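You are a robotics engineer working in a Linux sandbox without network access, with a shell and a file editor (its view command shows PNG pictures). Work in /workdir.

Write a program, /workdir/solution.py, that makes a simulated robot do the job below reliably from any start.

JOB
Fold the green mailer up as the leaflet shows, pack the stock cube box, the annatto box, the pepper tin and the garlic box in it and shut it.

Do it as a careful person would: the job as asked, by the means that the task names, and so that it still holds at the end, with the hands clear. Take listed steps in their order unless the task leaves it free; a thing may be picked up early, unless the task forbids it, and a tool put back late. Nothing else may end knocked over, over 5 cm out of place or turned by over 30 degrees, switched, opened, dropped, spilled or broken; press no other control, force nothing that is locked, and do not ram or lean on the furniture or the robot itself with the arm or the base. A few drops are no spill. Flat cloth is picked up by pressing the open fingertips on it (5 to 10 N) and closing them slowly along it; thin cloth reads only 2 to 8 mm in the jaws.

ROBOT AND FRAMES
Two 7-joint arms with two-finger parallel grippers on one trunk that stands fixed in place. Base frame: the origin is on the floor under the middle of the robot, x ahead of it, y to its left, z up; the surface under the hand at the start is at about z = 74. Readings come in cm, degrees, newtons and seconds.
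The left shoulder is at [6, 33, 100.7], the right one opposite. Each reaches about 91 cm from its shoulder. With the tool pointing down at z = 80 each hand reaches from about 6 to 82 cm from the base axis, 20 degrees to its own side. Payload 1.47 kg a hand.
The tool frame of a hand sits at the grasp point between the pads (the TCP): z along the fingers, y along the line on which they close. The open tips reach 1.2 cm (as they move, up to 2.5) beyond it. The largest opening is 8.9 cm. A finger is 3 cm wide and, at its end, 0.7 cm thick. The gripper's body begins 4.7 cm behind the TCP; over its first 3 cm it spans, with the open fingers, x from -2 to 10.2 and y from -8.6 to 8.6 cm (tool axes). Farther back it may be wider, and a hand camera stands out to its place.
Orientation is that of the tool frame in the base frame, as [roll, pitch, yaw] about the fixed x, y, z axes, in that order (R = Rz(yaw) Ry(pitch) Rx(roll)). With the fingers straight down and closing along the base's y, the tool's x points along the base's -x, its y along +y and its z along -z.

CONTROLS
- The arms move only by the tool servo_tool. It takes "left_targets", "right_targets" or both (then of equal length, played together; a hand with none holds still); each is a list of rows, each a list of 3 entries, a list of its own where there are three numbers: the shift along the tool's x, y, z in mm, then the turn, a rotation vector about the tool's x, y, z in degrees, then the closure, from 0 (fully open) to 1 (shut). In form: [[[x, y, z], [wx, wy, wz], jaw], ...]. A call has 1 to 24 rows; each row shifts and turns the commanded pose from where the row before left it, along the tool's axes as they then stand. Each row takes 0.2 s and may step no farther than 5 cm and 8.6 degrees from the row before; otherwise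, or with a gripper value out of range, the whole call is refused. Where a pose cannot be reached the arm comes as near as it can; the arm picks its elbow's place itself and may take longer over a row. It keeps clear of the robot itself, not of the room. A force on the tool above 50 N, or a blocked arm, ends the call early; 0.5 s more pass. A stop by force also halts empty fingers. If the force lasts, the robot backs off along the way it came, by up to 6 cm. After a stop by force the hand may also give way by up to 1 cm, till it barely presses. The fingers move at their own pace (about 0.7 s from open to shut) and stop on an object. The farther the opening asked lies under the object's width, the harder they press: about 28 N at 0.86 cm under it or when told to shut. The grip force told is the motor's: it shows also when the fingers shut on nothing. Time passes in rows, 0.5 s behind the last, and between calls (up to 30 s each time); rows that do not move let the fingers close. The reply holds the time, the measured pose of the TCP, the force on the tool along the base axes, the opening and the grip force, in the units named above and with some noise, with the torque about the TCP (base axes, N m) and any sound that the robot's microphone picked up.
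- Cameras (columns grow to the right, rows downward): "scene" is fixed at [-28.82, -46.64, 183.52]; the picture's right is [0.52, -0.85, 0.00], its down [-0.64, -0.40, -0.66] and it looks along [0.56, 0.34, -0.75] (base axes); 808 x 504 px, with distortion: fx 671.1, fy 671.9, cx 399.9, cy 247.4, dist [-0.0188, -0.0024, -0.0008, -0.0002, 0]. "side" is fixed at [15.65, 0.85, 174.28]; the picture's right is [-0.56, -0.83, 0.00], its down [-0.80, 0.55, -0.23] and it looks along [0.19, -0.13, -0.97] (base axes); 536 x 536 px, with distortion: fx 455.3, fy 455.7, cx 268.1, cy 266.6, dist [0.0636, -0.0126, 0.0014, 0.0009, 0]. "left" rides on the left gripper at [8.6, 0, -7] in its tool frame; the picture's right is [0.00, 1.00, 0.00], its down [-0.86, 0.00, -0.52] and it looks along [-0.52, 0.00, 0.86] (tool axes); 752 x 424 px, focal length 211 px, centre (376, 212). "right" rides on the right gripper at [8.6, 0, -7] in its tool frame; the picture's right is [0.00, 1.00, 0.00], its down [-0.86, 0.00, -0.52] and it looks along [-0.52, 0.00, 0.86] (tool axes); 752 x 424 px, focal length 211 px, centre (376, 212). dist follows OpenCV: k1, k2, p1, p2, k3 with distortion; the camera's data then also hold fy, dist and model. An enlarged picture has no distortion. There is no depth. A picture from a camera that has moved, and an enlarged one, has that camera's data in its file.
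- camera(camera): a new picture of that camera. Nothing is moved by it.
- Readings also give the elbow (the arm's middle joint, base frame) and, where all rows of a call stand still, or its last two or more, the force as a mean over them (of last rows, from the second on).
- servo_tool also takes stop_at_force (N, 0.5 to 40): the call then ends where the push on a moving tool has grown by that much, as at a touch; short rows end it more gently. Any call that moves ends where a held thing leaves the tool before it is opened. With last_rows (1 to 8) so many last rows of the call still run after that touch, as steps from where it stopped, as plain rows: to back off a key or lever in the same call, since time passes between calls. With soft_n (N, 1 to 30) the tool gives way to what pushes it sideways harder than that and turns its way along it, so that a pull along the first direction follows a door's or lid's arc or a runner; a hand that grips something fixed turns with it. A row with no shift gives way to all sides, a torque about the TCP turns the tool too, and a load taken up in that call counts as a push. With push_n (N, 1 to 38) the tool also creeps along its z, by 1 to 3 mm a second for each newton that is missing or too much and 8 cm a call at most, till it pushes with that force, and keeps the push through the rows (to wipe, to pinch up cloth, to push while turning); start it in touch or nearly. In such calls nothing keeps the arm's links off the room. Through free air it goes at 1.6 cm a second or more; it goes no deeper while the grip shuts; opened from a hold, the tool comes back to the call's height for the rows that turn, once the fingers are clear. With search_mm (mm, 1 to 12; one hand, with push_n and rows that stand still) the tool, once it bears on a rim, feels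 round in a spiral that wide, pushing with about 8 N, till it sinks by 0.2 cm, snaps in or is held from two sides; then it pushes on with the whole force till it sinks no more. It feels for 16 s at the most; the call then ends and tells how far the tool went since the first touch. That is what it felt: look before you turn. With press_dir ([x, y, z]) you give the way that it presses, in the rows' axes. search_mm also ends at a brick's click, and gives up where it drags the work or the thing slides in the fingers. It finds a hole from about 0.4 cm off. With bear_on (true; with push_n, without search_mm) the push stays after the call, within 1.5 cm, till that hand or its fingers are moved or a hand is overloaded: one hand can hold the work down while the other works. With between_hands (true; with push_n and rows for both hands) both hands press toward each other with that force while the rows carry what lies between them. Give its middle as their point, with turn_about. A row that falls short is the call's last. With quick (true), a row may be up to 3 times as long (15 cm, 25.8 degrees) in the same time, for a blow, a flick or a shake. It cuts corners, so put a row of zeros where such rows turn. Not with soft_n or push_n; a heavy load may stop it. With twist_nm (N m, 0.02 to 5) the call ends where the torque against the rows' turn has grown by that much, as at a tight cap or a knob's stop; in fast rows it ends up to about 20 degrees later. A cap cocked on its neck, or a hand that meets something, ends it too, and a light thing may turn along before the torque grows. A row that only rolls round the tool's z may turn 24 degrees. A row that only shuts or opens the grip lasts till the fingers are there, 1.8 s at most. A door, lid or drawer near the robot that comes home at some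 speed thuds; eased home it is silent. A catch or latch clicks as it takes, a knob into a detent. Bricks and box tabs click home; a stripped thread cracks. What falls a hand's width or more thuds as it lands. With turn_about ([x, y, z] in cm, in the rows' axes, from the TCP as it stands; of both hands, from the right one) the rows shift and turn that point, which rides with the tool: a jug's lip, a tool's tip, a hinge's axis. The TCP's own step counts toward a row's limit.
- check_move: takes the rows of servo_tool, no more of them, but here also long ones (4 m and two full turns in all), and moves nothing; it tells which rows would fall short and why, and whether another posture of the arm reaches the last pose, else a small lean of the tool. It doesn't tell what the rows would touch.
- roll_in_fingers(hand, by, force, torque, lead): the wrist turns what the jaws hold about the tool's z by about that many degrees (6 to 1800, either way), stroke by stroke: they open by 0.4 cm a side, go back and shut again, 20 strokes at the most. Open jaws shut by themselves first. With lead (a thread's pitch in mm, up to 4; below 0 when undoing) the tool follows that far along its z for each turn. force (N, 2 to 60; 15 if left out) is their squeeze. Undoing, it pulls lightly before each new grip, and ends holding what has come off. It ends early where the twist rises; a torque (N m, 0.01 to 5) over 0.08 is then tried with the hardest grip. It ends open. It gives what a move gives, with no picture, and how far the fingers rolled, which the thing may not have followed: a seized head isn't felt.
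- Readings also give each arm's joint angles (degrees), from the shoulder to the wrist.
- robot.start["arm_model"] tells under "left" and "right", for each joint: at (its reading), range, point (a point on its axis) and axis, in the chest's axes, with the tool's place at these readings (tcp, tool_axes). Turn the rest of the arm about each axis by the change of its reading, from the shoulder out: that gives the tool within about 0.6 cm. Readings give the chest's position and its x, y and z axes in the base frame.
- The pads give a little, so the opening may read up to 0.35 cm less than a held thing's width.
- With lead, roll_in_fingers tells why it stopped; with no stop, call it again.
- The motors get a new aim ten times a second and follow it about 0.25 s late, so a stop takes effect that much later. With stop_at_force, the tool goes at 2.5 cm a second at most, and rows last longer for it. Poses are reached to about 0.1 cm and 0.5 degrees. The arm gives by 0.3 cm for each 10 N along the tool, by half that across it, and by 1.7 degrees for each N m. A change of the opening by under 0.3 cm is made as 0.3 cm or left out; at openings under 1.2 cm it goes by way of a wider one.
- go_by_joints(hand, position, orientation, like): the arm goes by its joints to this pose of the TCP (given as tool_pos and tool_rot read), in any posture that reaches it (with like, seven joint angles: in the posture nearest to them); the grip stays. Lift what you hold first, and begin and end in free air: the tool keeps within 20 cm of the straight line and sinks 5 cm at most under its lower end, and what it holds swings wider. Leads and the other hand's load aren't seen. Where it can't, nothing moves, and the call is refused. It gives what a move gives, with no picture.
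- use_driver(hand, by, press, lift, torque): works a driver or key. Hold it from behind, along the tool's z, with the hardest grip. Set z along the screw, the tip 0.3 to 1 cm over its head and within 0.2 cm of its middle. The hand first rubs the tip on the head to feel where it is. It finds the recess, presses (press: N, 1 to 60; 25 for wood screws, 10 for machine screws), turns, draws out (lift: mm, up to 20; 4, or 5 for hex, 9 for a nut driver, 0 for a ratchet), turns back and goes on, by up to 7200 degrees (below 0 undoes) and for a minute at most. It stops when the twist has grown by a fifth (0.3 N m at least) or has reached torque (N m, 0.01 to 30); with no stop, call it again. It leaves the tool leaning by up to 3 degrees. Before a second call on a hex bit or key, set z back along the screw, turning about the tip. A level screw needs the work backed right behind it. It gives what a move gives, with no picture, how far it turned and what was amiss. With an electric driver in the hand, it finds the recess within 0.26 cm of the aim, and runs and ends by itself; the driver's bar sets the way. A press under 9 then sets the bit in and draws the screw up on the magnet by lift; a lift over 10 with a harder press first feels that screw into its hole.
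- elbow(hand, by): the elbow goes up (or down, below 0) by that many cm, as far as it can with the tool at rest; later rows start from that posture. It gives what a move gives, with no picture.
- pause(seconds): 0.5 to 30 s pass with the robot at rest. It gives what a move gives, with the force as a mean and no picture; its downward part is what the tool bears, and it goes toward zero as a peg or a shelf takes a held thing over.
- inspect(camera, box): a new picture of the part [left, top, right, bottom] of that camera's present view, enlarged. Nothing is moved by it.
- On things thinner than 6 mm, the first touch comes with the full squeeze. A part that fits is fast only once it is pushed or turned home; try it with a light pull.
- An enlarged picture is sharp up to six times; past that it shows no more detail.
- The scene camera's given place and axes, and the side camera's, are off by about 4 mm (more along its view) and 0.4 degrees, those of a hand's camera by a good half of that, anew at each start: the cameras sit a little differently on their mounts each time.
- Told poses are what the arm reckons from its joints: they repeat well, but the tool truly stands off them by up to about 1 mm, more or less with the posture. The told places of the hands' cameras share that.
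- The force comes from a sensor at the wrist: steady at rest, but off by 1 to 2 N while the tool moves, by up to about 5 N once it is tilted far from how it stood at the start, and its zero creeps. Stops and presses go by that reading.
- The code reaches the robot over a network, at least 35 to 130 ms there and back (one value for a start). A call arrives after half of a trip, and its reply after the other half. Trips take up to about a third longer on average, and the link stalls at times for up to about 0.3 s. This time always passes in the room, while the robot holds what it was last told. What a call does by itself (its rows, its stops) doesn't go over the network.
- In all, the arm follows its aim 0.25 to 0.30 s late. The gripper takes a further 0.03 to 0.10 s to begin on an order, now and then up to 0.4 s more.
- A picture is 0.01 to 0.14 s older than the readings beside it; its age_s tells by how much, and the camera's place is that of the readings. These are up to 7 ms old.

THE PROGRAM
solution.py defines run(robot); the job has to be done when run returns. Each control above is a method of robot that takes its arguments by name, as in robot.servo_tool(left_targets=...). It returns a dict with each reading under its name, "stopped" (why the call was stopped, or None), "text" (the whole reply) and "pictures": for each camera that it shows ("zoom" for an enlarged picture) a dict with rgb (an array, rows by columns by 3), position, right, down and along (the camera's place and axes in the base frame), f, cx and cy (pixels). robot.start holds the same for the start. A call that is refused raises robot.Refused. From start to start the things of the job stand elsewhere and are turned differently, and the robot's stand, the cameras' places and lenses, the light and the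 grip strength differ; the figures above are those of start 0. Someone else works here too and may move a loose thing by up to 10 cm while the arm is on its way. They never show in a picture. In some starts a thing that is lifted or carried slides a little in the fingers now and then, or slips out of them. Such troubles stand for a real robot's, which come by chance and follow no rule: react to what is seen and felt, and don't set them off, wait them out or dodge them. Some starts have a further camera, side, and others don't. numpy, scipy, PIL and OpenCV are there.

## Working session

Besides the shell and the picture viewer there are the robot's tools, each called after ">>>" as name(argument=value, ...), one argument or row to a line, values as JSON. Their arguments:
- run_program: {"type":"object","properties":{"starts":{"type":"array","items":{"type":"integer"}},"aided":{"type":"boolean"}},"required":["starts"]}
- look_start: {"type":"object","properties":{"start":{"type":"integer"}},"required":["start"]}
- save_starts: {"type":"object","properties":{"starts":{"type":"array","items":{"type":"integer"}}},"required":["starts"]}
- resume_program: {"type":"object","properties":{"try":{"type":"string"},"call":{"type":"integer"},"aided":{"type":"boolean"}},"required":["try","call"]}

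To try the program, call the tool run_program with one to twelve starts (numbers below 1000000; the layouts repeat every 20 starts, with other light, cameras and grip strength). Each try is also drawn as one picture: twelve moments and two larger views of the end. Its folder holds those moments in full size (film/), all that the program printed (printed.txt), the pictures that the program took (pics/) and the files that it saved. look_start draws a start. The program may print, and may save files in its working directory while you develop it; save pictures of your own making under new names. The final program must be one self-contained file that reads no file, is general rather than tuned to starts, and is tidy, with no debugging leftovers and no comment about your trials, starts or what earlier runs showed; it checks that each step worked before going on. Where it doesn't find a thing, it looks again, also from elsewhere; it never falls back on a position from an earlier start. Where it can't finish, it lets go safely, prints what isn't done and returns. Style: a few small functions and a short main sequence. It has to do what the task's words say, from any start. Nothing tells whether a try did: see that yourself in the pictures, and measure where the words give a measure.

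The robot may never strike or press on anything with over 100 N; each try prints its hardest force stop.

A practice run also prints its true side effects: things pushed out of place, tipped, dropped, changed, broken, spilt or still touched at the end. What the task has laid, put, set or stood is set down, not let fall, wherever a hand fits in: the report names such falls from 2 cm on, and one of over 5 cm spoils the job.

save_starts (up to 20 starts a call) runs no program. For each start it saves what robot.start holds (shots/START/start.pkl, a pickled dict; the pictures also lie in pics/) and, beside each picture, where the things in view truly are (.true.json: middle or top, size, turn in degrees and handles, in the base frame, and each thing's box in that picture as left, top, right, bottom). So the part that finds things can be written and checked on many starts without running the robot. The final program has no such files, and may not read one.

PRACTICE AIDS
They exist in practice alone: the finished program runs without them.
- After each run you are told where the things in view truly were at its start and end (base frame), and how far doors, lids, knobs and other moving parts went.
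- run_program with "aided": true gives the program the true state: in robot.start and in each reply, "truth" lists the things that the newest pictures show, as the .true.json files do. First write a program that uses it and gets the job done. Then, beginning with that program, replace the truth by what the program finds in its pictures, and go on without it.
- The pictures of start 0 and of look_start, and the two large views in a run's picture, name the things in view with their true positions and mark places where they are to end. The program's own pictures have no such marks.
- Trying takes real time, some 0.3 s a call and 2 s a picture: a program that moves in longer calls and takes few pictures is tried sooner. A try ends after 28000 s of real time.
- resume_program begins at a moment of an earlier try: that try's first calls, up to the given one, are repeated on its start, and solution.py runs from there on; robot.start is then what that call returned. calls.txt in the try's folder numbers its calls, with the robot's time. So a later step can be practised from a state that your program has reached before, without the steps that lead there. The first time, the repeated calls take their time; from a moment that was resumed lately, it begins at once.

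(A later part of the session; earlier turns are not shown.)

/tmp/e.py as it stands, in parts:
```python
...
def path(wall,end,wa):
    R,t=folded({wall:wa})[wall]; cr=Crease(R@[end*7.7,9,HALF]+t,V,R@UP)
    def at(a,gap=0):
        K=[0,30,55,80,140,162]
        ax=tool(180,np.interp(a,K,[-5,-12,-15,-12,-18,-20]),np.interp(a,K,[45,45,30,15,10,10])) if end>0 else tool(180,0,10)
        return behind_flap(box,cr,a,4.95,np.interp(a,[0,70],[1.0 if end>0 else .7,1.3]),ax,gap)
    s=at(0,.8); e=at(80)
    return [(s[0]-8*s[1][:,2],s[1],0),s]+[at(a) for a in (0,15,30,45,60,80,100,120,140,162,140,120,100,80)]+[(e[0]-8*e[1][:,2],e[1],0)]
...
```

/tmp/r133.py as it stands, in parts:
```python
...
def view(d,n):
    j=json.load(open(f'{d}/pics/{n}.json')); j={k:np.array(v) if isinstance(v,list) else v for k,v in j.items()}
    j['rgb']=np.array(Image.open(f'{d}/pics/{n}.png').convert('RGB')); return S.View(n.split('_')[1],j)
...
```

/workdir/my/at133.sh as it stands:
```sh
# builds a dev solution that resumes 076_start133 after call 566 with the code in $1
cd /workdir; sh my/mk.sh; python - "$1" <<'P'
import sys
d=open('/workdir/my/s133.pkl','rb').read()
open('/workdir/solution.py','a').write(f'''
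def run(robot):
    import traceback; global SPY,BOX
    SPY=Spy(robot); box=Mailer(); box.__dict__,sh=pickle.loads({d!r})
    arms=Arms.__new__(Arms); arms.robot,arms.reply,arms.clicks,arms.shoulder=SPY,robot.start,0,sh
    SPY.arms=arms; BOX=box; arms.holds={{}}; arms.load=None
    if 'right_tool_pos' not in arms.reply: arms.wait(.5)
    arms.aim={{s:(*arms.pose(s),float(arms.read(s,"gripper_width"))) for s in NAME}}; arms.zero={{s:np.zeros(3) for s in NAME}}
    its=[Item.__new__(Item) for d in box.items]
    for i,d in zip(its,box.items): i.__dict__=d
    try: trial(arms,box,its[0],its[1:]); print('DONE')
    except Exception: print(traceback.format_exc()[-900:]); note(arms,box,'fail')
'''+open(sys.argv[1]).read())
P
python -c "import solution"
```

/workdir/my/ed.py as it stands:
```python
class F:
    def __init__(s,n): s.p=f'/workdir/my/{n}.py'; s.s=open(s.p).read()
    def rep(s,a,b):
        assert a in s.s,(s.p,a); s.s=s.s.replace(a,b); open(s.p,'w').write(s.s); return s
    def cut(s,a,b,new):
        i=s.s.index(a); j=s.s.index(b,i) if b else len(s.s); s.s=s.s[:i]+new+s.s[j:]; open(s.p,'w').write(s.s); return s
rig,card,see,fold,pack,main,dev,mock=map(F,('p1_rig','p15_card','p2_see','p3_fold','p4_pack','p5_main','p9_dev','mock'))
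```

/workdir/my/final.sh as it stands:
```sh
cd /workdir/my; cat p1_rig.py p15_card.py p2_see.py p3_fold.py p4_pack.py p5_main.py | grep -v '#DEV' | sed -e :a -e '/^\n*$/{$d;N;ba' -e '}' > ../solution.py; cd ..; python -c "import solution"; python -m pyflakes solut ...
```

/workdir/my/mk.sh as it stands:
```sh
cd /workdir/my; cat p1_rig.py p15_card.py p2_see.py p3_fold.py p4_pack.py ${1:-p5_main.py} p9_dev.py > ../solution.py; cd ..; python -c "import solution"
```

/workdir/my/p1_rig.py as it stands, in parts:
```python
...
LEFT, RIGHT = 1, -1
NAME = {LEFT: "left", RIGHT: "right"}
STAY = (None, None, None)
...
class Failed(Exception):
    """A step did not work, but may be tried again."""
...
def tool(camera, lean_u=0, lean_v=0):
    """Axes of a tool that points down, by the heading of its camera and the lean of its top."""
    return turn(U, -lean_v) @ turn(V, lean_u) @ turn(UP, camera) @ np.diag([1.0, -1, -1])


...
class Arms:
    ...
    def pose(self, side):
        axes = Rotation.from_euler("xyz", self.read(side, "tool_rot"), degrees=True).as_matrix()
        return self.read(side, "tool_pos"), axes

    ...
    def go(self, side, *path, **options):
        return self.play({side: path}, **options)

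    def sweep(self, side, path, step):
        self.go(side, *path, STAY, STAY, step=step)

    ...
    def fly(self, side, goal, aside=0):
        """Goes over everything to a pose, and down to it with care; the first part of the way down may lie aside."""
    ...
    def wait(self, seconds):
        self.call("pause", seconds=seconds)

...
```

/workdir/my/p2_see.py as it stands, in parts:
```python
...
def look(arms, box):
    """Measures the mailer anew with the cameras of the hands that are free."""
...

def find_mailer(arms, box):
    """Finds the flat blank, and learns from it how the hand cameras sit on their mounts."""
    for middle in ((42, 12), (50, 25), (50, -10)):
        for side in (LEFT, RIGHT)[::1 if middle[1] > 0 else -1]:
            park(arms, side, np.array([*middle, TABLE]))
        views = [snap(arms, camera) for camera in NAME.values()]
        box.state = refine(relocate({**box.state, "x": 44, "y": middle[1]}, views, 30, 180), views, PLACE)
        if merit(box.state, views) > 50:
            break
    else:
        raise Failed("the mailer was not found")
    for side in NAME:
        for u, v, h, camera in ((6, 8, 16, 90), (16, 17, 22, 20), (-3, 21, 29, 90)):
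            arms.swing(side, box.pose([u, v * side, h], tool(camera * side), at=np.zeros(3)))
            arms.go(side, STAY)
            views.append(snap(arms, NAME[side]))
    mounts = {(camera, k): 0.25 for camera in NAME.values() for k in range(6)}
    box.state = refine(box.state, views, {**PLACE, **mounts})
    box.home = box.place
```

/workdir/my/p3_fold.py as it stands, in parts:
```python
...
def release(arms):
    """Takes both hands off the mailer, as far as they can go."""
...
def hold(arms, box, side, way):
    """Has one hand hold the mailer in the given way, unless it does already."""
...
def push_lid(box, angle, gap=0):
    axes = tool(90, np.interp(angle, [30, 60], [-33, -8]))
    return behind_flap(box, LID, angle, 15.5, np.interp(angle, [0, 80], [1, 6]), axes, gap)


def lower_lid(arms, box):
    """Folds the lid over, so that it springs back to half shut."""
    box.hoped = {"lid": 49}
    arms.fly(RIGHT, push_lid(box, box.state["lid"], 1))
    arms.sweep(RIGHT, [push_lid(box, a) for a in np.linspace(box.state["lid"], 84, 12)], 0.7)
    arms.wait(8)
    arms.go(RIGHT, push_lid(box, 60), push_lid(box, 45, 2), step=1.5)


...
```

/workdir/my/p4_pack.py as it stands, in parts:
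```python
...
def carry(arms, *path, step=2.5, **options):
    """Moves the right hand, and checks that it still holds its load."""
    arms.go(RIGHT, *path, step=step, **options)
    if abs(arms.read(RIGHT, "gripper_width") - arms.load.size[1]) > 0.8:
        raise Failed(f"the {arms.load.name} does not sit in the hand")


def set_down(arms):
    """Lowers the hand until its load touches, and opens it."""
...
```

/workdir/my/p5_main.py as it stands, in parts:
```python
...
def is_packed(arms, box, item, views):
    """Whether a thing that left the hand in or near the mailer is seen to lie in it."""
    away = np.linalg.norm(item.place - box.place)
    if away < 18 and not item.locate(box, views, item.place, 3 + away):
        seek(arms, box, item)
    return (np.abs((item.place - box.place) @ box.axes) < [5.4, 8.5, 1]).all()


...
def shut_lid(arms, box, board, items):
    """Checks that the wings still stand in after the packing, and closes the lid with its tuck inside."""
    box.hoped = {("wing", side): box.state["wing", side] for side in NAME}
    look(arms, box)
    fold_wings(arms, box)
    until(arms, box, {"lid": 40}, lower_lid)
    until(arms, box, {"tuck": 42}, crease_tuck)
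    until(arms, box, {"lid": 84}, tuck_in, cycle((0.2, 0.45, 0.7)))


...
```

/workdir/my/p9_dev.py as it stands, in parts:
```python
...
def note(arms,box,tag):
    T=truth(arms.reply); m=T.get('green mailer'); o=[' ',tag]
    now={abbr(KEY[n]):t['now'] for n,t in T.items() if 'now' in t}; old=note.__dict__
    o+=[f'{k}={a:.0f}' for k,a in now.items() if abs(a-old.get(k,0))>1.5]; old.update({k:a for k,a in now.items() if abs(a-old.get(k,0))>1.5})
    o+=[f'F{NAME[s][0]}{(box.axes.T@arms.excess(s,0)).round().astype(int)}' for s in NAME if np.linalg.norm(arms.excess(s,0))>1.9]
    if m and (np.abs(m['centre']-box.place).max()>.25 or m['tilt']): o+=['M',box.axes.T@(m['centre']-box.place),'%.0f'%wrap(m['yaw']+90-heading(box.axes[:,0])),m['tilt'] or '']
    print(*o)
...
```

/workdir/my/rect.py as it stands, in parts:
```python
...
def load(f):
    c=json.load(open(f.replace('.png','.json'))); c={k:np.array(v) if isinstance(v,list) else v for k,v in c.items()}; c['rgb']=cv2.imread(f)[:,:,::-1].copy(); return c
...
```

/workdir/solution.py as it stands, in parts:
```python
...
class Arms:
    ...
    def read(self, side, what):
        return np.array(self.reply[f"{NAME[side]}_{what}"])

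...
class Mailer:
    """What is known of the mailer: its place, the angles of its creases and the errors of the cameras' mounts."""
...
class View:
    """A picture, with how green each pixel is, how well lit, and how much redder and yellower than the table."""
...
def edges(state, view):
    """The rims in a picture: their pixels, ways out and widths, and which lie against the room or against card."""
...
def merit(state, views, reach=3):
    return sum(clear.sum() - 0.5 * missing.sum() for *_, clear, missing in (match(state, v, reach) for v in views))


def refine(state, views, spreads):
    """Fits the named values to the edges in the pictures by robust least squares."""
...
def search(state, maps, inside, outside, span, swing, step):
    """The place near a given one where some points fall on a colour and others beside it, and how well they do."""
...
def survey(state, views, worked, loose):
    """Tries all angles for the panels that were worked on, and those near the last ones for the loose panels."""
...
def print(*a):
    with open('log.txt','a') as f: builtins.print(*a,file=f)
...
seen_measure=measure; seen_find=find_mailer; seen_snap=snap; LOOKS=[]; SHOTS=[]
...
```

```bash
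cd /workdir; sh my/mk.sh; cat > /tmp/w1.py <<'P'
import sys,pickle,numpy as np,cv2; sys.path.insert(0,'/workdir')
import solution as S
d='runs/078_start133'
tag,shots,before,T,things=pickle.load(open(d+'/look0169.pkl','rb')); st=pickle.load(open(d+'/box0169.pkl','rb'))[0]['state']
V=[S.View(*s) for s in shots]
for a in range(55,111,5): print(a,['%.1f'%S.merit({**st,('wing',-1):a},[v],3) for v in V],'%.1f'%S.merit({**st,('wing',-1):a},V,4))
ims=[]
for a in(66,98):
  row=[]
  for v in V:
    s={**st,('wing',-1):a}; px,out,w,free,backed=S.edges(s,v); c=px.mean(0).astype(int); k=3
    im=cv2.resize(np.ascontiguousarray(v.picture['rgb']),None,fx=k,fy=k,interpolation=cv2.INTER_CUBIC)
    for p,f,b in zip(px,free,backed):
        if f or b: cv2.circle(im,tuple(((p+.5)*k).astype(int).tolist()),1,(255,0,0) if f else (255,255,0),-1)
    im=np.pad(im,((0,300),(0,0),(0,0))); row.append(im[(c[1]-80)*k:(c[1]+90)*k,(c[0]-75)*k:(c[0]+75)*k])
  ims.append(np.hstack(row))
cv2.imwrite('/tmp/w.png',np.vstack(ims)[...,::-1])
P
python /tmp/w1.py
```

```text
55 ['17.8', '46.5', '37.8', '32.5'] 143.1
60 ['17.9', '48.1', '38.4', '32.9'] 145.9
65 ['16.6', '47.2', '38.6', '34.6'] 144.9
70 ['15.6', '46.4', '38.7', '34.8'] 143.3
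75 ['15.3', '45.4', '38.1', '32.9'] 141.0
80 ['13.9', '44.4', '37.2', '32.6'] 137.6
85 ['11.4', '43.2', '36.3', '32.8'] 133.8
90 ['9.7', '42.4', '36.4', '33.3'] 132.7
95 ['8.8', '41.0', '35.9', '33.4'] 129.8
100 ['8.8', '40.7', '36.4', '33.2'] 128.9
105 ['8.7', '40.2', '35.8', '33.1'] 127.5
110 ['8.6', '39.9', '35.5', '33.1'] 126.7
```

View /tmp/w.png

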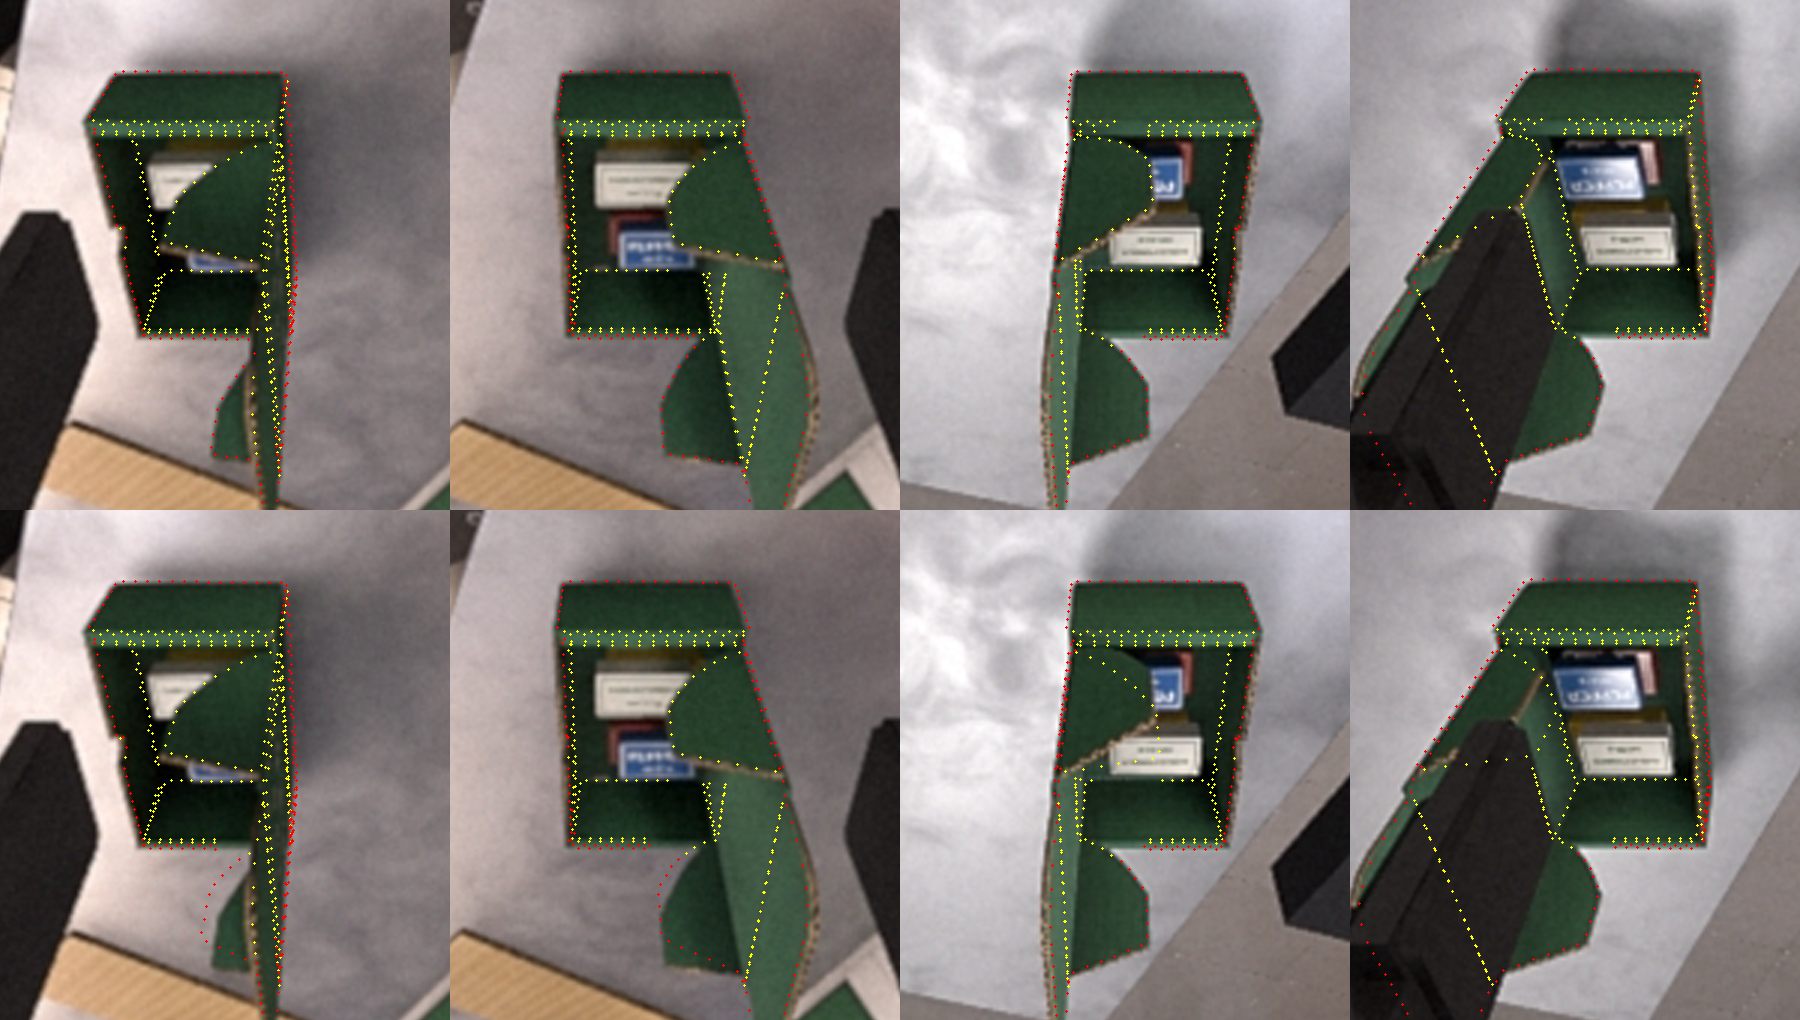

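```bash
cd /workdir && cat > /tmp/w2.py <<'P'
import sys,pickle,numpy as np,cv2; sys.path.insert(0,'/workdir')
import solution as S
d='runs/078_start133'
tag,shots,before,T,things=pickle.load(open(d+'/look0169.pkl','rb'))
box=S.Mailer(); box.__dict__=before; views=[S.View(*s) for s in shots]; print(len(views),box.hoped,box.loose)
spreads={**S.PLACE,**dict.fromkeys([*box.loose,*box.hoped],4)}; spreads.update({(v.camera,k):.04 for v in views for k in(3,4)})
def show(t,s): print(t,*['%.1f'%s[k] for k in(*S.PLACE,'lid',('wing',1),('wing',-1))],'m3 %.1f m4 %.1f'%(S.merit(s,views),S.merit(s,views,4)))
g={**box.state,**box.hoped}; show('guess',g); show('ref',S.refine(g,views,spreads))
g=S.survey(g,views,box.hoped,box.loose); show('survey',g); show('ref',S.refine(g,views,spreads))
S.seen_measure(box,views); show('measure',box.state)
P
python /tmp/w2.py
```

```text
4 {('wing', 1): np.float64(94.150646036241), ('wing', -1): np.float64(97.61619696936869)} ['lid']
guess 39.8 25.3 22.5 -0.2 94.2 97.6 m3 109.0 m4 118.6
ref 39.8 25.4 22.6 -0.3 94.9 97.7 m3 119.1 m4 129.4
survey 39.8 25.3 22.5 -0.2 85.0 60.0 m3 125.7 m4 134.2
ref 39.9 25.3 22.3 -0.1 90.1 61.6 m3 115.3 m4 123.3
measure 39.8 25.4 22.6 -0.3 94.9 97.7 m3 119.1 m4 129.4
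```

```bash
cd /workdir && cat > /tmp/evw.py <<'P'
import sys,pickle,glob,re,os,numpy as np,multiprocessing; sys.path.insert(0,'/workdir'); sys.path.insert(0,'/tmp')
import solution as S
from r133 import view,tray
W=[('wing',s) for s in S.NAME]
def fit(st,V):
    a=S.survey(st,V,W,[]); b=S.refine(a,V,dict.fromkeys(W,4)); return [np.round([s[w] for w in W]) for s in(st,a,b)]
def one(d):
    log=open(d+'/log.txt').read(); m=re.search(r'STEP (\d+) lower_lid',log)
    if not m: return
    tag,shots,before,T,things=pickle.load(open(f'{d}/look{int(m[1]):04d}.pkl','rb'))
    st=pickle.load(open(f'{d}/box{int(m[1]):04d}.pkl','rb'))[0]['state']
    return d[5:],*fit(st,[S.View(*s) for s in shots[-4:]]),'true',np.round([T.get(w,0) for w in W])
for r in multiprocessing.Pool(2).map(one,[d for a in('067*','068*','070*','074*','078*') for d in sorted(glob.glob('runs/'+a))],1):
    if r: print(*r)
box=S.Mailer(); box.__dict__=pickle.load(open('my/s133.pkl','rb'))[0]; V=[view('runs/076_start133',n) for n in('776_right','778_right','780_left','782_left')]
S.seen_measure(box,V); print('076_133 true 84 75',*fit(box.state,V))
P
OMP_NUM_THREADS=1 OPENBLAS_NUM_THREADS=1 python /tmp/evw.py
```

```text
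067_start21 [96. 93.] [95 85] [95. 90.] true [94. 93.]
067_start22 [97. 94.] [95 90] [96. 95.] true [95. 94.]
067_start27 [98. 94.] [98. 85.] [97. 90.] true [94. 92.]
067_start35 [95. 93.] [95. 90.] [96. 94.] true [94. 92.]
067_start37 [94. 95.] [95 85] [95. 90.] true [94. 93.]
067_start38 [94. 98.] [94. 95.] [95. 96.] true [95. 94.]
067_start39 [96. 92.] [ 96. 100.] [95. 97.] true [94. 92.]
068_start24 [95. 94.] [95 90] [95. 94.] true [94. 94.]
068_start29 [97. 95.] [97. 85.] [97. 90.] true [94. 93.]
068_start30 [97. 95.] [97. 95.] [99. 96.] true [95. 94.]
068_start31 [97. 95.] [95 95] [97. 96.] true [95. 93.]
068_start32 [90. 94.] [85 85] [89. 88.] true [94. 93.]
068_start34 [98. 96.] [90 90] [95. 94.] true [95. 94.]
068_start35 [95. 94.] [95 90] [95. 94.] true [94. 92.]
068_start36 [98. 92.] [95 90] [96. 92.] true [94. 93.]
070_start100 [95. 95.] [95. 90.] [96. 93.] true [94. 93.]
070_start107 [94. 95.] [ 85 100] [91. 98.] true [94. 93.]
070_start110 [100.  95.] [100. 100.] [100.  98.] true [95. 96.]
070_start113 [95. 99.] [95 90] [95. 94.] true [93. 93.]
074_start100 [92. 96.] [ 92. 100.] [ 93. 100.] true [94. 93.]
074_start107 [94. 94.] [90 85] [93. 87.] true [94. 92.]
074_start111 [96. 94.] [96. 90.] [97. 93.] true [94. 95.]
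074_start112 [97. 92.] [97. 85.] [97. 90.] true [94. 92.]
074_start114 [96. 94.] [96. 90.] [96. 93.] true [94. 93.]
074_start115 [95. 94.] [95 90] [95. 94.] true [95. 93.]
074_start116 [93. 93.] [93. 85.] [94. 89.] true [94. 92.]
074_start118 [95. 93.] [95. 95.] [95. 95.] true [94. 91.]
078_start133 [95. 98.] [95. 60.] [95. 62.] true [94. 66.]
076_133 true 84 75 [94. 98.] [75 75] [80. 75.]
```

```bash
cd /workdir/my && python - <<'P'
from ed import *
see.rep('''def find_mailer(arms, box):''','''def measure_wings(arms, box):
    """Measures the wings anew, in case a hand has bent them."""
    views, wings = look(arms, box), {("wing", side): 4 for side in NAME}
    box.state = refine(survey(box.state, views, wings, []), views, wings)
    print('WINGS',*[round(box.state[w]) for w in wings])#DEV


def find_mailer(arms, box):''')
main.rep('''    """Checks that the wings still stand in after the packing, and closes the lid with its tuck inside."""
    box.hoped = {("wing", side): box.state["wing", side] for side in NAME}
    look(arms, box)
''','''    measure_wings(arms, box)
''')
fold.rep('''    arms.sweep(RIGHT, [push_lid(box, a) for a in np.linspace(box.state["lid"], 84, 12)], 0.7)
    arms.wait(8)
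''','''    arc = [push_lid(box, a) for a in np.linspace(box.state["lid"], 84, 12)]
    if not arms.go(RIGHT, *arc, STAY, STAY, step=0.7, stop_at_force=20):
        raise Failed("the lid jams")
    note(arms, box, 'lowered')#DEV
    arms.wait(8)
''')
P
cd /workdir; cat > /tmp/t3.py <<'P'
def trial(arms,box,board,items):
    item=items[2]; arms.holds[RIGHT],arms.load=pick,item; arms.aim[RIGHT]=(*arms.aim[RIGHT][:2],0)
    path=[box.pose(point,tool(180,-14)) for point in((-4.3,-15,4.2),(-4.3,-13.5,9.5),(-4.3,-3,9.5),(0.2,-3,9),(0.2,-3,5))]
    carry(arms,*path); set_down(arms); arms.go(RIGHT,*[(p,None,None) for p,_,_ in path[3:1:-1]],step=1.5)
    print(is_packed(arms,box,item,look(arms,box)))
    pack(arms,box,board,items)
    for side,v in((RIGHT,-10.2),(LEFT,8.9)):
        hold(arms,box,-side,take_side)
        a,b=(box.pose(p,tool(90,-18,18*side)) for p in((1.3,5.5*side,11.5),(1.7,v,11.5)))
        arms.fly(side,a); arms.sweep(side,[b],.6); arms.wait(4); arms.go(side,a,step=1); release(arms); look(arms,box); note(arms,box,'bent')
    shut_lid(arms,box,board,items)
P
sh my/at133.sh /tmp/t3.py
```

```text
(no output)
```

>>> resume_program(
  try="076_start133",
  call=567,
  aided=true,
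)

```text
start 133: the program ran to its end; ended at 1692 s after 269 calls; force stops 0; side effects: none; picture: runs/079_start133/film.png
truly, at the start (base frame, cm): green mailer middle [40.0, 17.2, 74.1], turned -57.0 degrees; stock cube box middle [37.3, -14.8, 75.8], turned -102.0 degrees; green mailer inside top [40.3, 17.4, 74.3], turned -57.0 degrees; annatto box middle [44.3, -15.9, 75.8], turned -109.0 degrees; pepper tin middle [50.8, -18.5, 75.8], turned -103.0 degrees; garlic box middle [57.8, -19.6, 75.8], turned -107.0 degrees; seasoning board middle [48.2, -17.4, 75.6], turned -105.0 degrees; green mailer right outer wall middle [46.7, 7.0, 74.1], turned to -0.0 degrees (shut 90.0, open 0.0); green mailer right back ear middle [53.0, 12.2, 74.1], turned to 0.0 degrees (shut 90.0, open 0.0); green mailer right wall top middle [48.5, 4.3, 74.1], turned to 0.0 degrees (shut 90.0, open 0.0); green mailer back wall middle [47.0, 21.8, 74.1], turned to -0.0 degrees (shut 90.0, open 0.0); green mailer right front ear middle [39.4, 3.3, 74.1], turned to -0.0 degrees (shut 90.0, open 0.0); green mailer front wall middle [33.1, 12.7, 74.1], turned to 0.0 degrees (shut 90.0, open 0.0); green mailer right inner wall middle [50.2, 1.6, 74.1], turned to 0.0 degrees (shut 90.0, open 0.0); green mailer right lid wing middle [59.5, 17.6, 74.1], turned to 0.0 degrees (shut 90.0, open 0.0); green mailer lid middle [53.8, 26.2, 74.1], turned to -0.0 degrees (shut 90.0, open 0.0)
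truly, at the end (base frame, cm): green mailer middle [41.2, 22.6, 74.1], turned -69.0 degrees; stock cube box middle [41.1, 25.5, 75.1], turned 22.0 degrees; green mailer inside top [41.6, 22.7, 74.3], turned -69.0 degrees; annatto box middle [42.9, 19.8, 75.1], turned 21.0 degrees; garlic box middle [40.6, 25.2, 76.8], turned 21.0 degrees; green mailer left wall top middle [38.1, 31.0, 80.0], turned to 81.3 degrees (shut 90.0, open 0.0); green mailer right wall top middle [44.4, 14.1, 80.0], turned to 83.6 degrees (shut 90.0, open 0.0); green mailer left lid wing middle [38.4, 30.1, 77.8], turned to 94.1 degrees (shut 90.0, open 0.0); green mailer left outer wall middle [37.9, 31.3, 77.1], turned to 89.6 degrees (shut 90.0, open 0.0); green mailer left inner wall middle [38.2, 30.6, 77.2], turned to 97.9 degrees (shut 90.0, open 0.0); green mailer right lid wing middle [44.1, 15.0, 77.8], turned to 93.6 degrees (shut 90.0, open 0.0); green mailer right outer wall middle [44.5, 13.8, 77.1], turned to 89.5 degrees (shut 90.0, open 0.0); green mailer right inner wall middle [44.3, 14.5, 77.2], turned to 95.6 degrees (shut 90.0, open 0.0); green mailer lid middle [41.2, 22.6, 79.9], turned to 89.2 degrees (shut 90.0, open 0.0); green mailer tuck flap middle [36.4, 20.7, 77.3], turned to 90.4 degrees (shut 90.0, open 0.0); green mailer front wall middle [36.1, 20.6, 77.0], turned to 89.1 degrees (shut 90.0, open 0.0)
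truly, parts that move: green mailer right outer wall turns from 90 (shut) to 0 (open) degrees: -0 at the start, -0 to 90.4 on the way, 89.5 at the end; green mailer right back ear turns from 90 (shut) to 0 (open) degrees: 0 at the start, 0 to 0 on the way, 0 at the end; green mailer right wall top turns from 90 (shut) to 0 (open) degrees: 0 at the start, 0 to 83.6 on the way, 83.6 at the end; green mailer back wall turns from 90 (shut) to 0 (open) degrees: -0 at the start, -0 to 91.3 on the way, 91.3 at the end; green mailer right front ear turns from 90 (shut) to 0 (open) degrees: -0 at the start, -0 to 89.5 on the way, 89.5 at the end; green mailer front wall turns from 90 (shut) to 0 (open) degrees: 0 at the start, 0 to 91.2 on the way, 89.1 at the end; green mailer right inner wall turns from 90 (shut) to 0 (open) degrees: 0 at the start, 0 to 97.4 on the way, 95.6 at the end; green mailer right lid wing turns from 90 (shut) to 0 (open) degrees: 0 at the start, 0 to 157.3 on the way, 93.6 at the end
```

```bash
cd /workdir && cut -c1-170 runs/079_start133/log.txt
```

```text
set 3.5
LOOK 14 [41.8 22.5] 20 lid=-0
True
STEP 14 put_in garlic box 3
SPOT [41.8 22.5] 20 -> [41.9 23.2] 21 [-30.  22.] [-54. -40.]
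   grip 3.4 1.4
LOOK 34 [42.  22.2] 21 lid=-0 !x+0.3
set 2.4
LOOK 49 [41.8 22.4] 20 lid=-0
LOOK 58 [41.8 22.5] 20 lid=-0
  sw Lt=83 Li=98 Lo=90 Rw=43 Rt=83 Lw=94 front=90 Ri=96 Ro=90 back=90
LOOK 81 [41.8 22.5] 20 lid=0
  bent Rw=68
LOOK 90 [41.9 22.3] 21 lid=-0 !x+0.3
  sw Lw=56 M [-0.2  0.3  0.2] -0 
LOOK 113 [41.6 22.6] 20 lid=0
  bent Lw=76
LOOK 121 [41.6 22.6] 20 lid=0
WINGS 75 63
STEP 121 fold_wing -1
LOOK 130 [41.5 22.7] 20 lid=-0
  sw Rw=157 lid=-7 Fl[1 5 0] Fr[-1 -6  3] M [0.4 0.1 0.4] 2 1
LOOK 143 [41.5 22.7] 20 lid=-1 Rw=96 !y+0.2
STEP 143 fold_wing 1
LOOK 155 [41.6 22.6] 21 lid=-1
LOOK 164 [41.7 22.4] 22 lid=-1
  MOVED 169 stock cube box [41.3, 25.5, 75.1] [42.1, 25.2, 75.4]
  MOVED 169 garlic box [40.6, 25.2, 76.8] [41.4, 24.9, 77.1]
  sw Lw=158 Rw=94 Fl[0 8 5] Fr[ 0 -6  0] M [ 0.3 -0.3  0.4] -4 1
  MOVED 171 stock cube box [42.1, 25.2, 75.4] [41.3, 25.6, 75.2]
  MOVED 171 garlic box [41.5, 24.8, 77.1] [40.7, 25.3, 76.8]
LOOK 177 [41.7 22.5] 22 lid=-1 Lw=91
LOOK 189 [41.6 22.6] 21 lid=-0 !x+0.2
STEP 189 lower_lid
  lowered lid=81 Lw=94 back=91
LOOK 207 [41.4 22.5] 21 lid=52
STEP 207 crease_tuck
  sw lid=56 Fl[ 1 -1 11]
  backed Fl[ 4  1 16]
LOOK 218 [41.  22.6] 22 lid=59 !x-0.4 !heading+2.1
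  -8.55 tuck=44 front=91 lid=86 Fl[ 2  0 14] Fr[-4  0  0] M [ 0.3 -0.2  0.1] -2 
  sw tuck=93 lid=59 Fl[ 4  0 14] Fr[-3 -1  0] M [ 0.3 -0.2  0.1] -1 
  sw tuck=53 lid=58 Fl[ 3  0 14] M [ 0.3 -0.2  0.1] -1 
LOOK 236 [41.1 22.7] 21 lid=61 tuck=51
STEP 236 tuck_in
  [60.6 50.7  4.2] Fl[ 3  0 15]
  [61.  66.   3.7] tuck=59 lid=64 Fl[ 3  0 15]
  [61.  80.   3.2] tuck=74 Fl[ 3  0 15] Fr[-4  0  1]
  [ 57.  100.    2.9] tuck=97 lid=61 Fl[ 4  0 14] Fr[-6 -1  1]
  [ 56.  122.    2.7] tuck=125 Fl[ 5  0 14] Fr[-7 -1  2]
  [ 62.  119.    2.8] tuck=123 lid=66 Fl[ 5  0 14] Fr[-5  0  1]
  [ 71.  108.    2.9] tuck=112 lid=74 Lt=81 Fl[ 4  0 14] Fr[-4  1  0]
  [ 68.  105.    3.6   1.5] tuck=102 Fl[ 3  0 15]
  sw lid=89 tuck=90 front=89 Fl[ 3  0 14] Fr[0 0 2]
  held Fl[ 2  0 14]
  STOP 256 stopped in row 2 (left hand): the held thing left the tool; the commanded p
LOOK 269 [41.  22.5] 21 lid=91 tuck=100 !tuck+9.6
DONE
```

```bash
cd /workdir; sh my/final.sh && cp solution.py my/final_080.py && diff my/final_075.py solution.py; grep -n 'DEV\|note(\|pickle\|open(' solution.py
```

```text
1273 solution.py
afa54127d36fff171e0618a07ff5812d  solution.py
512a513,518
> def measure_wings(arms, box):
>     """Measures the wings anew, in case a hand has bent them."""
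>     views, wings = look(arms, box), {("wing", side): 4 for side in NAME}
>     box.state = refine(survey(box.state, views, wings, []), views, wings)
> 
> 
886c892,894
<     arms.sweep(RIGHT, [push_lid(box, a) for a in np.linspace(box.state["lid"], 84, 12)], 0.7)
---
>     arc = [push_lid(box, a) for a in np.linspace(box.state["lid"], 84, 12)]
>     if not arms.go(RIGHT, *arc, STAY, STAY, step=0.7, stop_at_force=20):
>         raise Failed("the lid jams")
1030c1038,1039
<         return np.min([thing.distance(points(part, *border, 12 - 8j)).min(1) for thing in things], 0)
---
>         return np.min([thing.distance(points(part, *spots)).min(1) - inset for thing in things
>                        for spots, inset in (([*border, 12 - 8j], 0), ([0, (6 - width) * 1j], 6))], 0)
1152c1161
<     """Carries a thing into the mailer, passing in front of the wing."""
---
>     """Carries a thing into the mailer, in front of the wing and high enough for one that hangs low in the hand."""
1161c1170
<             (-3.8, -15, 4.2), (-3.8, -13.5, 8), (-3.8, v, 8), (0.2, v, 8), (0.2, v, 5))]
---
>             (-4.3, -15, 4.2), (-4.3, -13.5, 9.5), (-4.3, v, 9.5), (0.2, v, 9), (0.2, v, 5))]
1211a1221,1227
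> def fold_wings(arms, box):
>     for side in (RIGHT, LEFT):
>         until(arms, box, {("wing", side): 85}, fold_wing, side)
>     release(arms)
>     look(arms, box)
> 
> 
1216,1219c1232
<     for side in (RIGHT, LEFT):
<         until(arms, box, {("wing", side): 87}, fold_wing, side)
<     release(arms)
<     look(arms, box)
---
>     fold_wings(arms, box)
1237a1251,1252
>     measure_wings(arms, box)
>     fold_wings(arms, box)
```

>>> run_program(
  starts=[140,141,142,143,144,145,146,147,148,149],
)

```text
start 140: the program ran to its end; ended at 1419 s after 674 calls; force stops 0; side effects: none; picture: runs/080_start140/film.png
truly, at the start (base frame, cm): green mailer middle [34.1, 6.5, 74.1], turned -96.0 degrees; stock cube box middle [48.9, -22.3, 75.8], turned 162.0 degrees; green mailer inside top [34.5, 6.5, 74.3], turned -96.0 degrees; annatto box middle [47.1, -29.1, 75.8], turned 155.0 degrees; pepper tin middle [43.8, -35.3, 75.8], turned 161.0 degrees; garlic box middle [42.0, -42.1, 75.8], turned 157.0 degrees; seasoning board middle [45.2, -32.9, 75.6], turned 159.0 degrees; green mailer lid middle [50.4, 4.8, 74.1], turned to -0.0 degrees (shut 90.0, open 0.0); green mailer back wall middle [42.4, 5.7, 74.1], turned to -0.0 degrees (shut 90.0, open 0.0); green mailer right lid wing middle [49.4, -5.4, 74.1], turned to 0.0 degrees (shut 90.0, open 0.0); green mailer right back ear middle [41.0, -5.6, 74.1], turned to 0.0 degrees (shut 90.0, open 0.0); green mailer tuck flap middle [58.2, 4.0, 74.1], turned to -0.0 degrees (shut 90.0, open 0.0); green mailer left lid wing middle [51.6, 15.1, 74.1], turned to 0.0 degrees (shut 90.0, open 0.0); green mailer left back ear middle [43.4, 17.0, 74.1], turned to 0.0 degrees (shut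 90.0, open 0.0); green mailer right outer wall middle [32.8, -5.6, 74.1], turned to -0.0 degrees (shut 90.0, open 0.0); green mailer right wall top middle [32.5, -8.9, 74.1], turned to 0.0 degrees (shut 90.0, open 0.0)
truly, at the end (base frame, cm): green mailer middle [36.7, 10.8, 74.1], turned -82.0 degrees; stock cube box middle [36.4, 13.3, 75.1], turned -171.0 degrees; green mailer inside top [37.1, 10.8, 74.3], turned -82.0 degrees; annatto box middle [36.9, 7.4, 75.1], turned -171.0 degrees; pepper tin middle [37.4, 7.5, 76.8], turned -171.0 degrees; garlic box middle [35.7, 13.4, 76.8], turned 9.0 degrees; green mailer left wall top middle [35.4, 19.7, 80.0], turned to 79.9 degrees (shut 90.0, open 0.0); green mailer left lid wing middle [35.5, 18.8, 77.8], turned to 92.7 degrees (shut 90.0, open 0.0); green mailer right wall top middle [38.0, 1.9, 80.0], turned to 84.3 degrees (shut 90.0, open 0.0); green mailer left outer wall middle [35.3, 20.0, 77.1], turned to 89.6 degrees (shut 90.0, open 0.0); green mailer left inner wall middle [35.4, 19.3, 77.2], turned to 99.3 degrees (shut 90.0, open 0.0); green mailer left front ear middle [32.4, 19.2, 77.0], turned to 89.5 degrees (shut 90.0, open 0.0); green mailer left back ear middle [38.3, 20.1, 76.9], turned to 89.5 degrees (shut 90.0, open 0.0); green mailer right front ear middle [35.0, 1.4, 77.0], turned to 89.5 degrees (shut 90.0, open 0.0); green mailer right lid wing middle [37.9, 2.8, 77.8], turned to 92.5 degrees (shut 90.0, open 0.0); green mailer right outer wall middle [38.1, 1.5, 77.1], turned to 89.5 degrees (shut 90.0, open 0.0)
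truly, parts that move: green mailer lid turns from 90 (shut) to 0 (open) degrees: -0 at the start, -6.6 to 89.4 on the way, 89.4 at the end; green mailer back wall turns from 90 (shut) to 0 (open) degrees: -0 at the start, -0.1 to 143.8 on the way, 91.3 at the end; green mailer right lid wing turns from 90 (shut) to 0 (open) degrees: 0 at the start, 0 to 156 on the way, 92.5 at the end; green mailer right back ear turns from 90 (shut) to 0 (open) degrees: 0 at the start, -17.2 to 152.1 on the way, 89.5 at the end; green mailer tuck flap turns from 90 (shut) to 0 (open) degrees: -0 at the start, -0 to 127.5 on the way, 90.2 at the end; green mailer left lid wing turns from 90 (shut) to 0 (open) degrees: 0 at the start, 0 to 157.1 on the way, 92.7 at the end; green mailer left back ear turns from 90 (shut) to 0 (open) degrees: 0 at the start, -5.9 to 156 on the way, 89.5 at the end; green mailer right outer wall turns from 90 (shut) to 0 (open) degrees: -0 at the start, -0 to 90.4 on the way, 89.5 at the end
The mailer is folded, packed and shut.

start 141: the program ran to its end; ended at 1433 s after 694 calls; force stops 0; side effects: none; picture: runs/080_start141/film.png
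truly, at the start (base frame, cm): green mailer middle [31.7, 15.5, 74.1], turned -80.0 degrees; stock cube box middle [37.3, -19.4, 75.8], turned -75.0 degrees; green mailer inside top [32.1, 15.5, 74.3], turned -80.0 degrees; annatto box middle [43.9, -17.2, 75.8], turned -82.0 degrees; pepper tin middle [50.9, -16.5, 75.8], turned -76.0 degrees; garlic box middle [57.6, -14.3, 75.8], turned -80.0 degrees; green mailer back wall middle [39.9, 17.0, 74.1], turned to -0.0 degrees (shut 90.0, open 0.0); green mailer lid middle [47.9, 18.4, 74.1], turned to -0.0 degrees (shut 90.0, open 0.0); green mailer right lid wing middle [49.8, 8.3, 74.1], turned to 0.0 degrees (shut 90.0, open 0.0); green mailer right back ear middle [41.8, 5.8, 74.1], turned to 0.0 degrees (shut 90.0, open 0.0); seasoning board middle [48.1, -16.7, 75.6], turned -78.0 degrees; green mailer tuck flap middle [55.6, 19.9, 74.1], turned to -0.0 degrees (shut 90.0, open 0.0); green mailer right outer wall middle [34.0, 3.4, 74.1], turned to -0.0 degrees (shut 90.0, open 0.0); green mailer right wall top middle [34.6, 0.2, 74.1], turned to 0.0 degrees (shut 90.0, open 0.0); green mailer left lid wing middle [46.1, 28.6, 74.1], turned to 0.0 degrees (shut 90.0, open 0.0); green mailer left back ear middle [37.7, 28.1, 74.1], turned to 0.0 degrees (shut 90.0, open 0.0)
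truly, at the end (base frame, cm): green mailer middle [33.9, 17.5, 74.1], turned -76.0 degrees; stock cube box middle [33.2, 20.2, 75.1], turned 14.0 degrees; green mailer inside top [34.3, 17.6, 74.3], turned -76.0 degrees; annatto box middle [34.8, 14.4, 75.1], turned 14.0 degrees; pepper tin middle [34.5, 14.5, 76.8], turned 14.0 degrees; garlic box middle [33.1, 20.2, 76.8], turned 14.0 degrees; green mailer left wall top middle [31.8, 26.3, 80.0], turned to 81.0 degrees (shut 90.0, open 0.0); green mailer right wall top middle [36.1, 8.8, 80.0], turned to 84.6 degrees (shut 90.0, open 0.0); green mailer left lid wing middle [32.0, 25.3, 77.7], turned to 94.4 degrees (shut 90.0, open 0.0); green mailer left outer wall middle [31.7, 26.6, 77.1], turned to 89.6 degrees (shut 90.0, open 0.0); green mailer left inner wall middle [31.9, 25.9, 77.2], turned to 98.2 degrees (shut 90.0, open 0.0); green mailer left back ear middle [34.7, 27.0, 76.9], turned to 89.5 degrees (shut 90.0, open 0.0); green mailer left front ear middle [28.8, 25.6, 77.0], turned to 89.5 degrees (shut 90.0, open 0.0); green mailer right front ear middle [33.1, 8.0, 77.0], turned to 89.5 degrees (shut 90.0, open 0.0); green mailer right lid wing middle [35.9, 9.6, 77.7], turned to 91.1 degrees (shut 90.0, open 0.0); green mailer right outer wall middle [36.1, 8.4, 77.1], turned to 89.5 degrees (shut 90.0, open 0.0)
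truly, parts that move: green mailer back wall turns from 90 (shut) to 0 (open) degrees: -0 at the start, -0 to 146.2 on the way, 91.3 at the end; green mailer lid turns from 90 (shut) to 0 (open) degrees: -0 at the start, -7.2 to 89.8 on the way, 89.8 at the end; green mailer right lid wing turns from 90 (shut) to 0 (open) degrees: 0 at the start, 0 to 153.8 on the way, 91.1 at the end; green mailer right back ear turns from 90 (shut) to 0 (open) degrees: 0 at the start, -23.5 to 151.3 on the way, 89.5 at the end; green mailer tuck flap turns from 90 (shut) to 0 (open) degrees: -0 at the start, -0 to 124.9 on the way, 89.8 at the end; green mailer right outer wall turns from 90 (shut) to 0 (open) degrees: -0 at the start, -0 to 90.4 on the way, 89.5 at the end; green mailer right wall top turns from 90 (shut) to 0 (open) degrees: 0 at the start, -0.5 to 99.2 on the way, 84.6 at the end; green mailer left lid wing turns from 90 (shut) to 0 (open) degrees: 0 at the start, 0 to 159.2 on the way, 94.4 at the end
Trying again: the garlic box is not where it was
The mailer is folded, packed and shut.

start 142: the program ran to its end; ended at 1407 s after 679 calls; force stops 0; side effects: none; picture: runs/080_start142/film.png
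truly, at the start (base frame, cm): green mailer middle [34.2, 19.3, 74.1], turned -113.0 degrees; stock cube box middle [34.1, -14.6, 75.8], turned -110.0 degrees; green mailer inside top [34.5, 19.1, 74.3], turned -113.0 degrees; annatto box middle [40.8, -16.6, 75.8], turned -117.0 degrees; pepper tin middle [46.9, -20.2, 75.8], turned -111.0 degrees; garlic box middle [53.6, -22.2, 75.8], turned -115.0 degrees; seasoning board middle [44.5, -18.7, 75.6], turned -113.0 degrees; green mailer back wall middle [41.8, 16.1, 74.1], turned to -0.0 degrees (shut 90.0, open 0.0); green mailer lid middle [49.3, 12.9, 74.1], turned to -0.0 degrees (shut 90.0, open 0.0); green mailer left back ear middle [46.1, 26.6, 74.1], turned to 0.0 degrees (shut 90.0, open 0.0); green mailer left lid wing middle [53.4, 22.4, 74.1], turned to 0.0 degrees (shut 90.0, open 0.0); green mailer left outer wall middle [38.9, 30.6, 74.1], turned to -0.0 degrees (shut 90.0, open 0.0); green mailer right back ear middle [37.3, 5.6, 74.1], turned to 0.0 degrees (shut 90.0, open 0.0); green mailer right lid wing middle [45.4, 3.4, 74.1], turned to 0.0 degrees (shut 90.0, open 0.0); green mailer left wall top middle [40.1, 33.6, 74.1], turned to 0.0 degrees (shut 90.0, open 0.0); green mailer tuck flap middle [56.5, 9.9, 74.1], turned to -0.0 degrees (shut 90.0, open 0.0)
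truly, at the end (base frame, cm): green mailer middle [36.7, 17.5, 74.1], turned -76.0 degrees; stock cube box middle [36.3, 20.3, 75.1], turned 15.0 degrees; green mailer inside top [37.1, 17.6, 74.3], turned -76.0 degrees; annatto box middle [37.8, 14.4, 75.1], turned 15.0 degrees; pepper tin middle [37.5, 14.5, 76.8], turned 15.0 degrees; garlic box middle [35.3, 20.2, 76.8], turned 15.0 degrees; green mailer left wall top middle [34.4, 26.2, 80.0], turned to 85.0 degrees (shut 90.0, open 0.0); green mailer right wall top middle [38.9, 8.7, 80.0], turned to 81.7 degrees (shut 90.0, open 0.0); green mailer left lid wing middle [34.7, 25.2, 77.8], turned to 94.5 degrees (shut 90.0, open 0.0); green mailer left outer wall middle [34.4, 26.5, 77.1], turned to 89.5 degrees (shut 90.0, open 0.0); green mailer left inner wall middle [34.5, 25.8, 77.2], turned to 94.2 degrees (shut 90.0, open 0.0); green mailer left front ear middle [31.5, 25.4, 77.0], turned to 89.5 degrees (shut 90.0, open 0.0); green mailer left back ear middle [37.3, 26.9, 76.9], turned to 89.5 degrees (shut 90.0, open 0.0); green mailer right front ear middle [35.9, 8.0, 77.0], turned to 89.5 degrees (shut 90.0, open 0.0); green mailer right lid wing middle [38.7, 9.6, 77.8], turned to 92.8 degrees (shut 90.0, open 0.0); green mailer right outer wall middle [39.0, 8.4, 77.1], turned to 89.6 degrees (shut 90.0, open 0.0)
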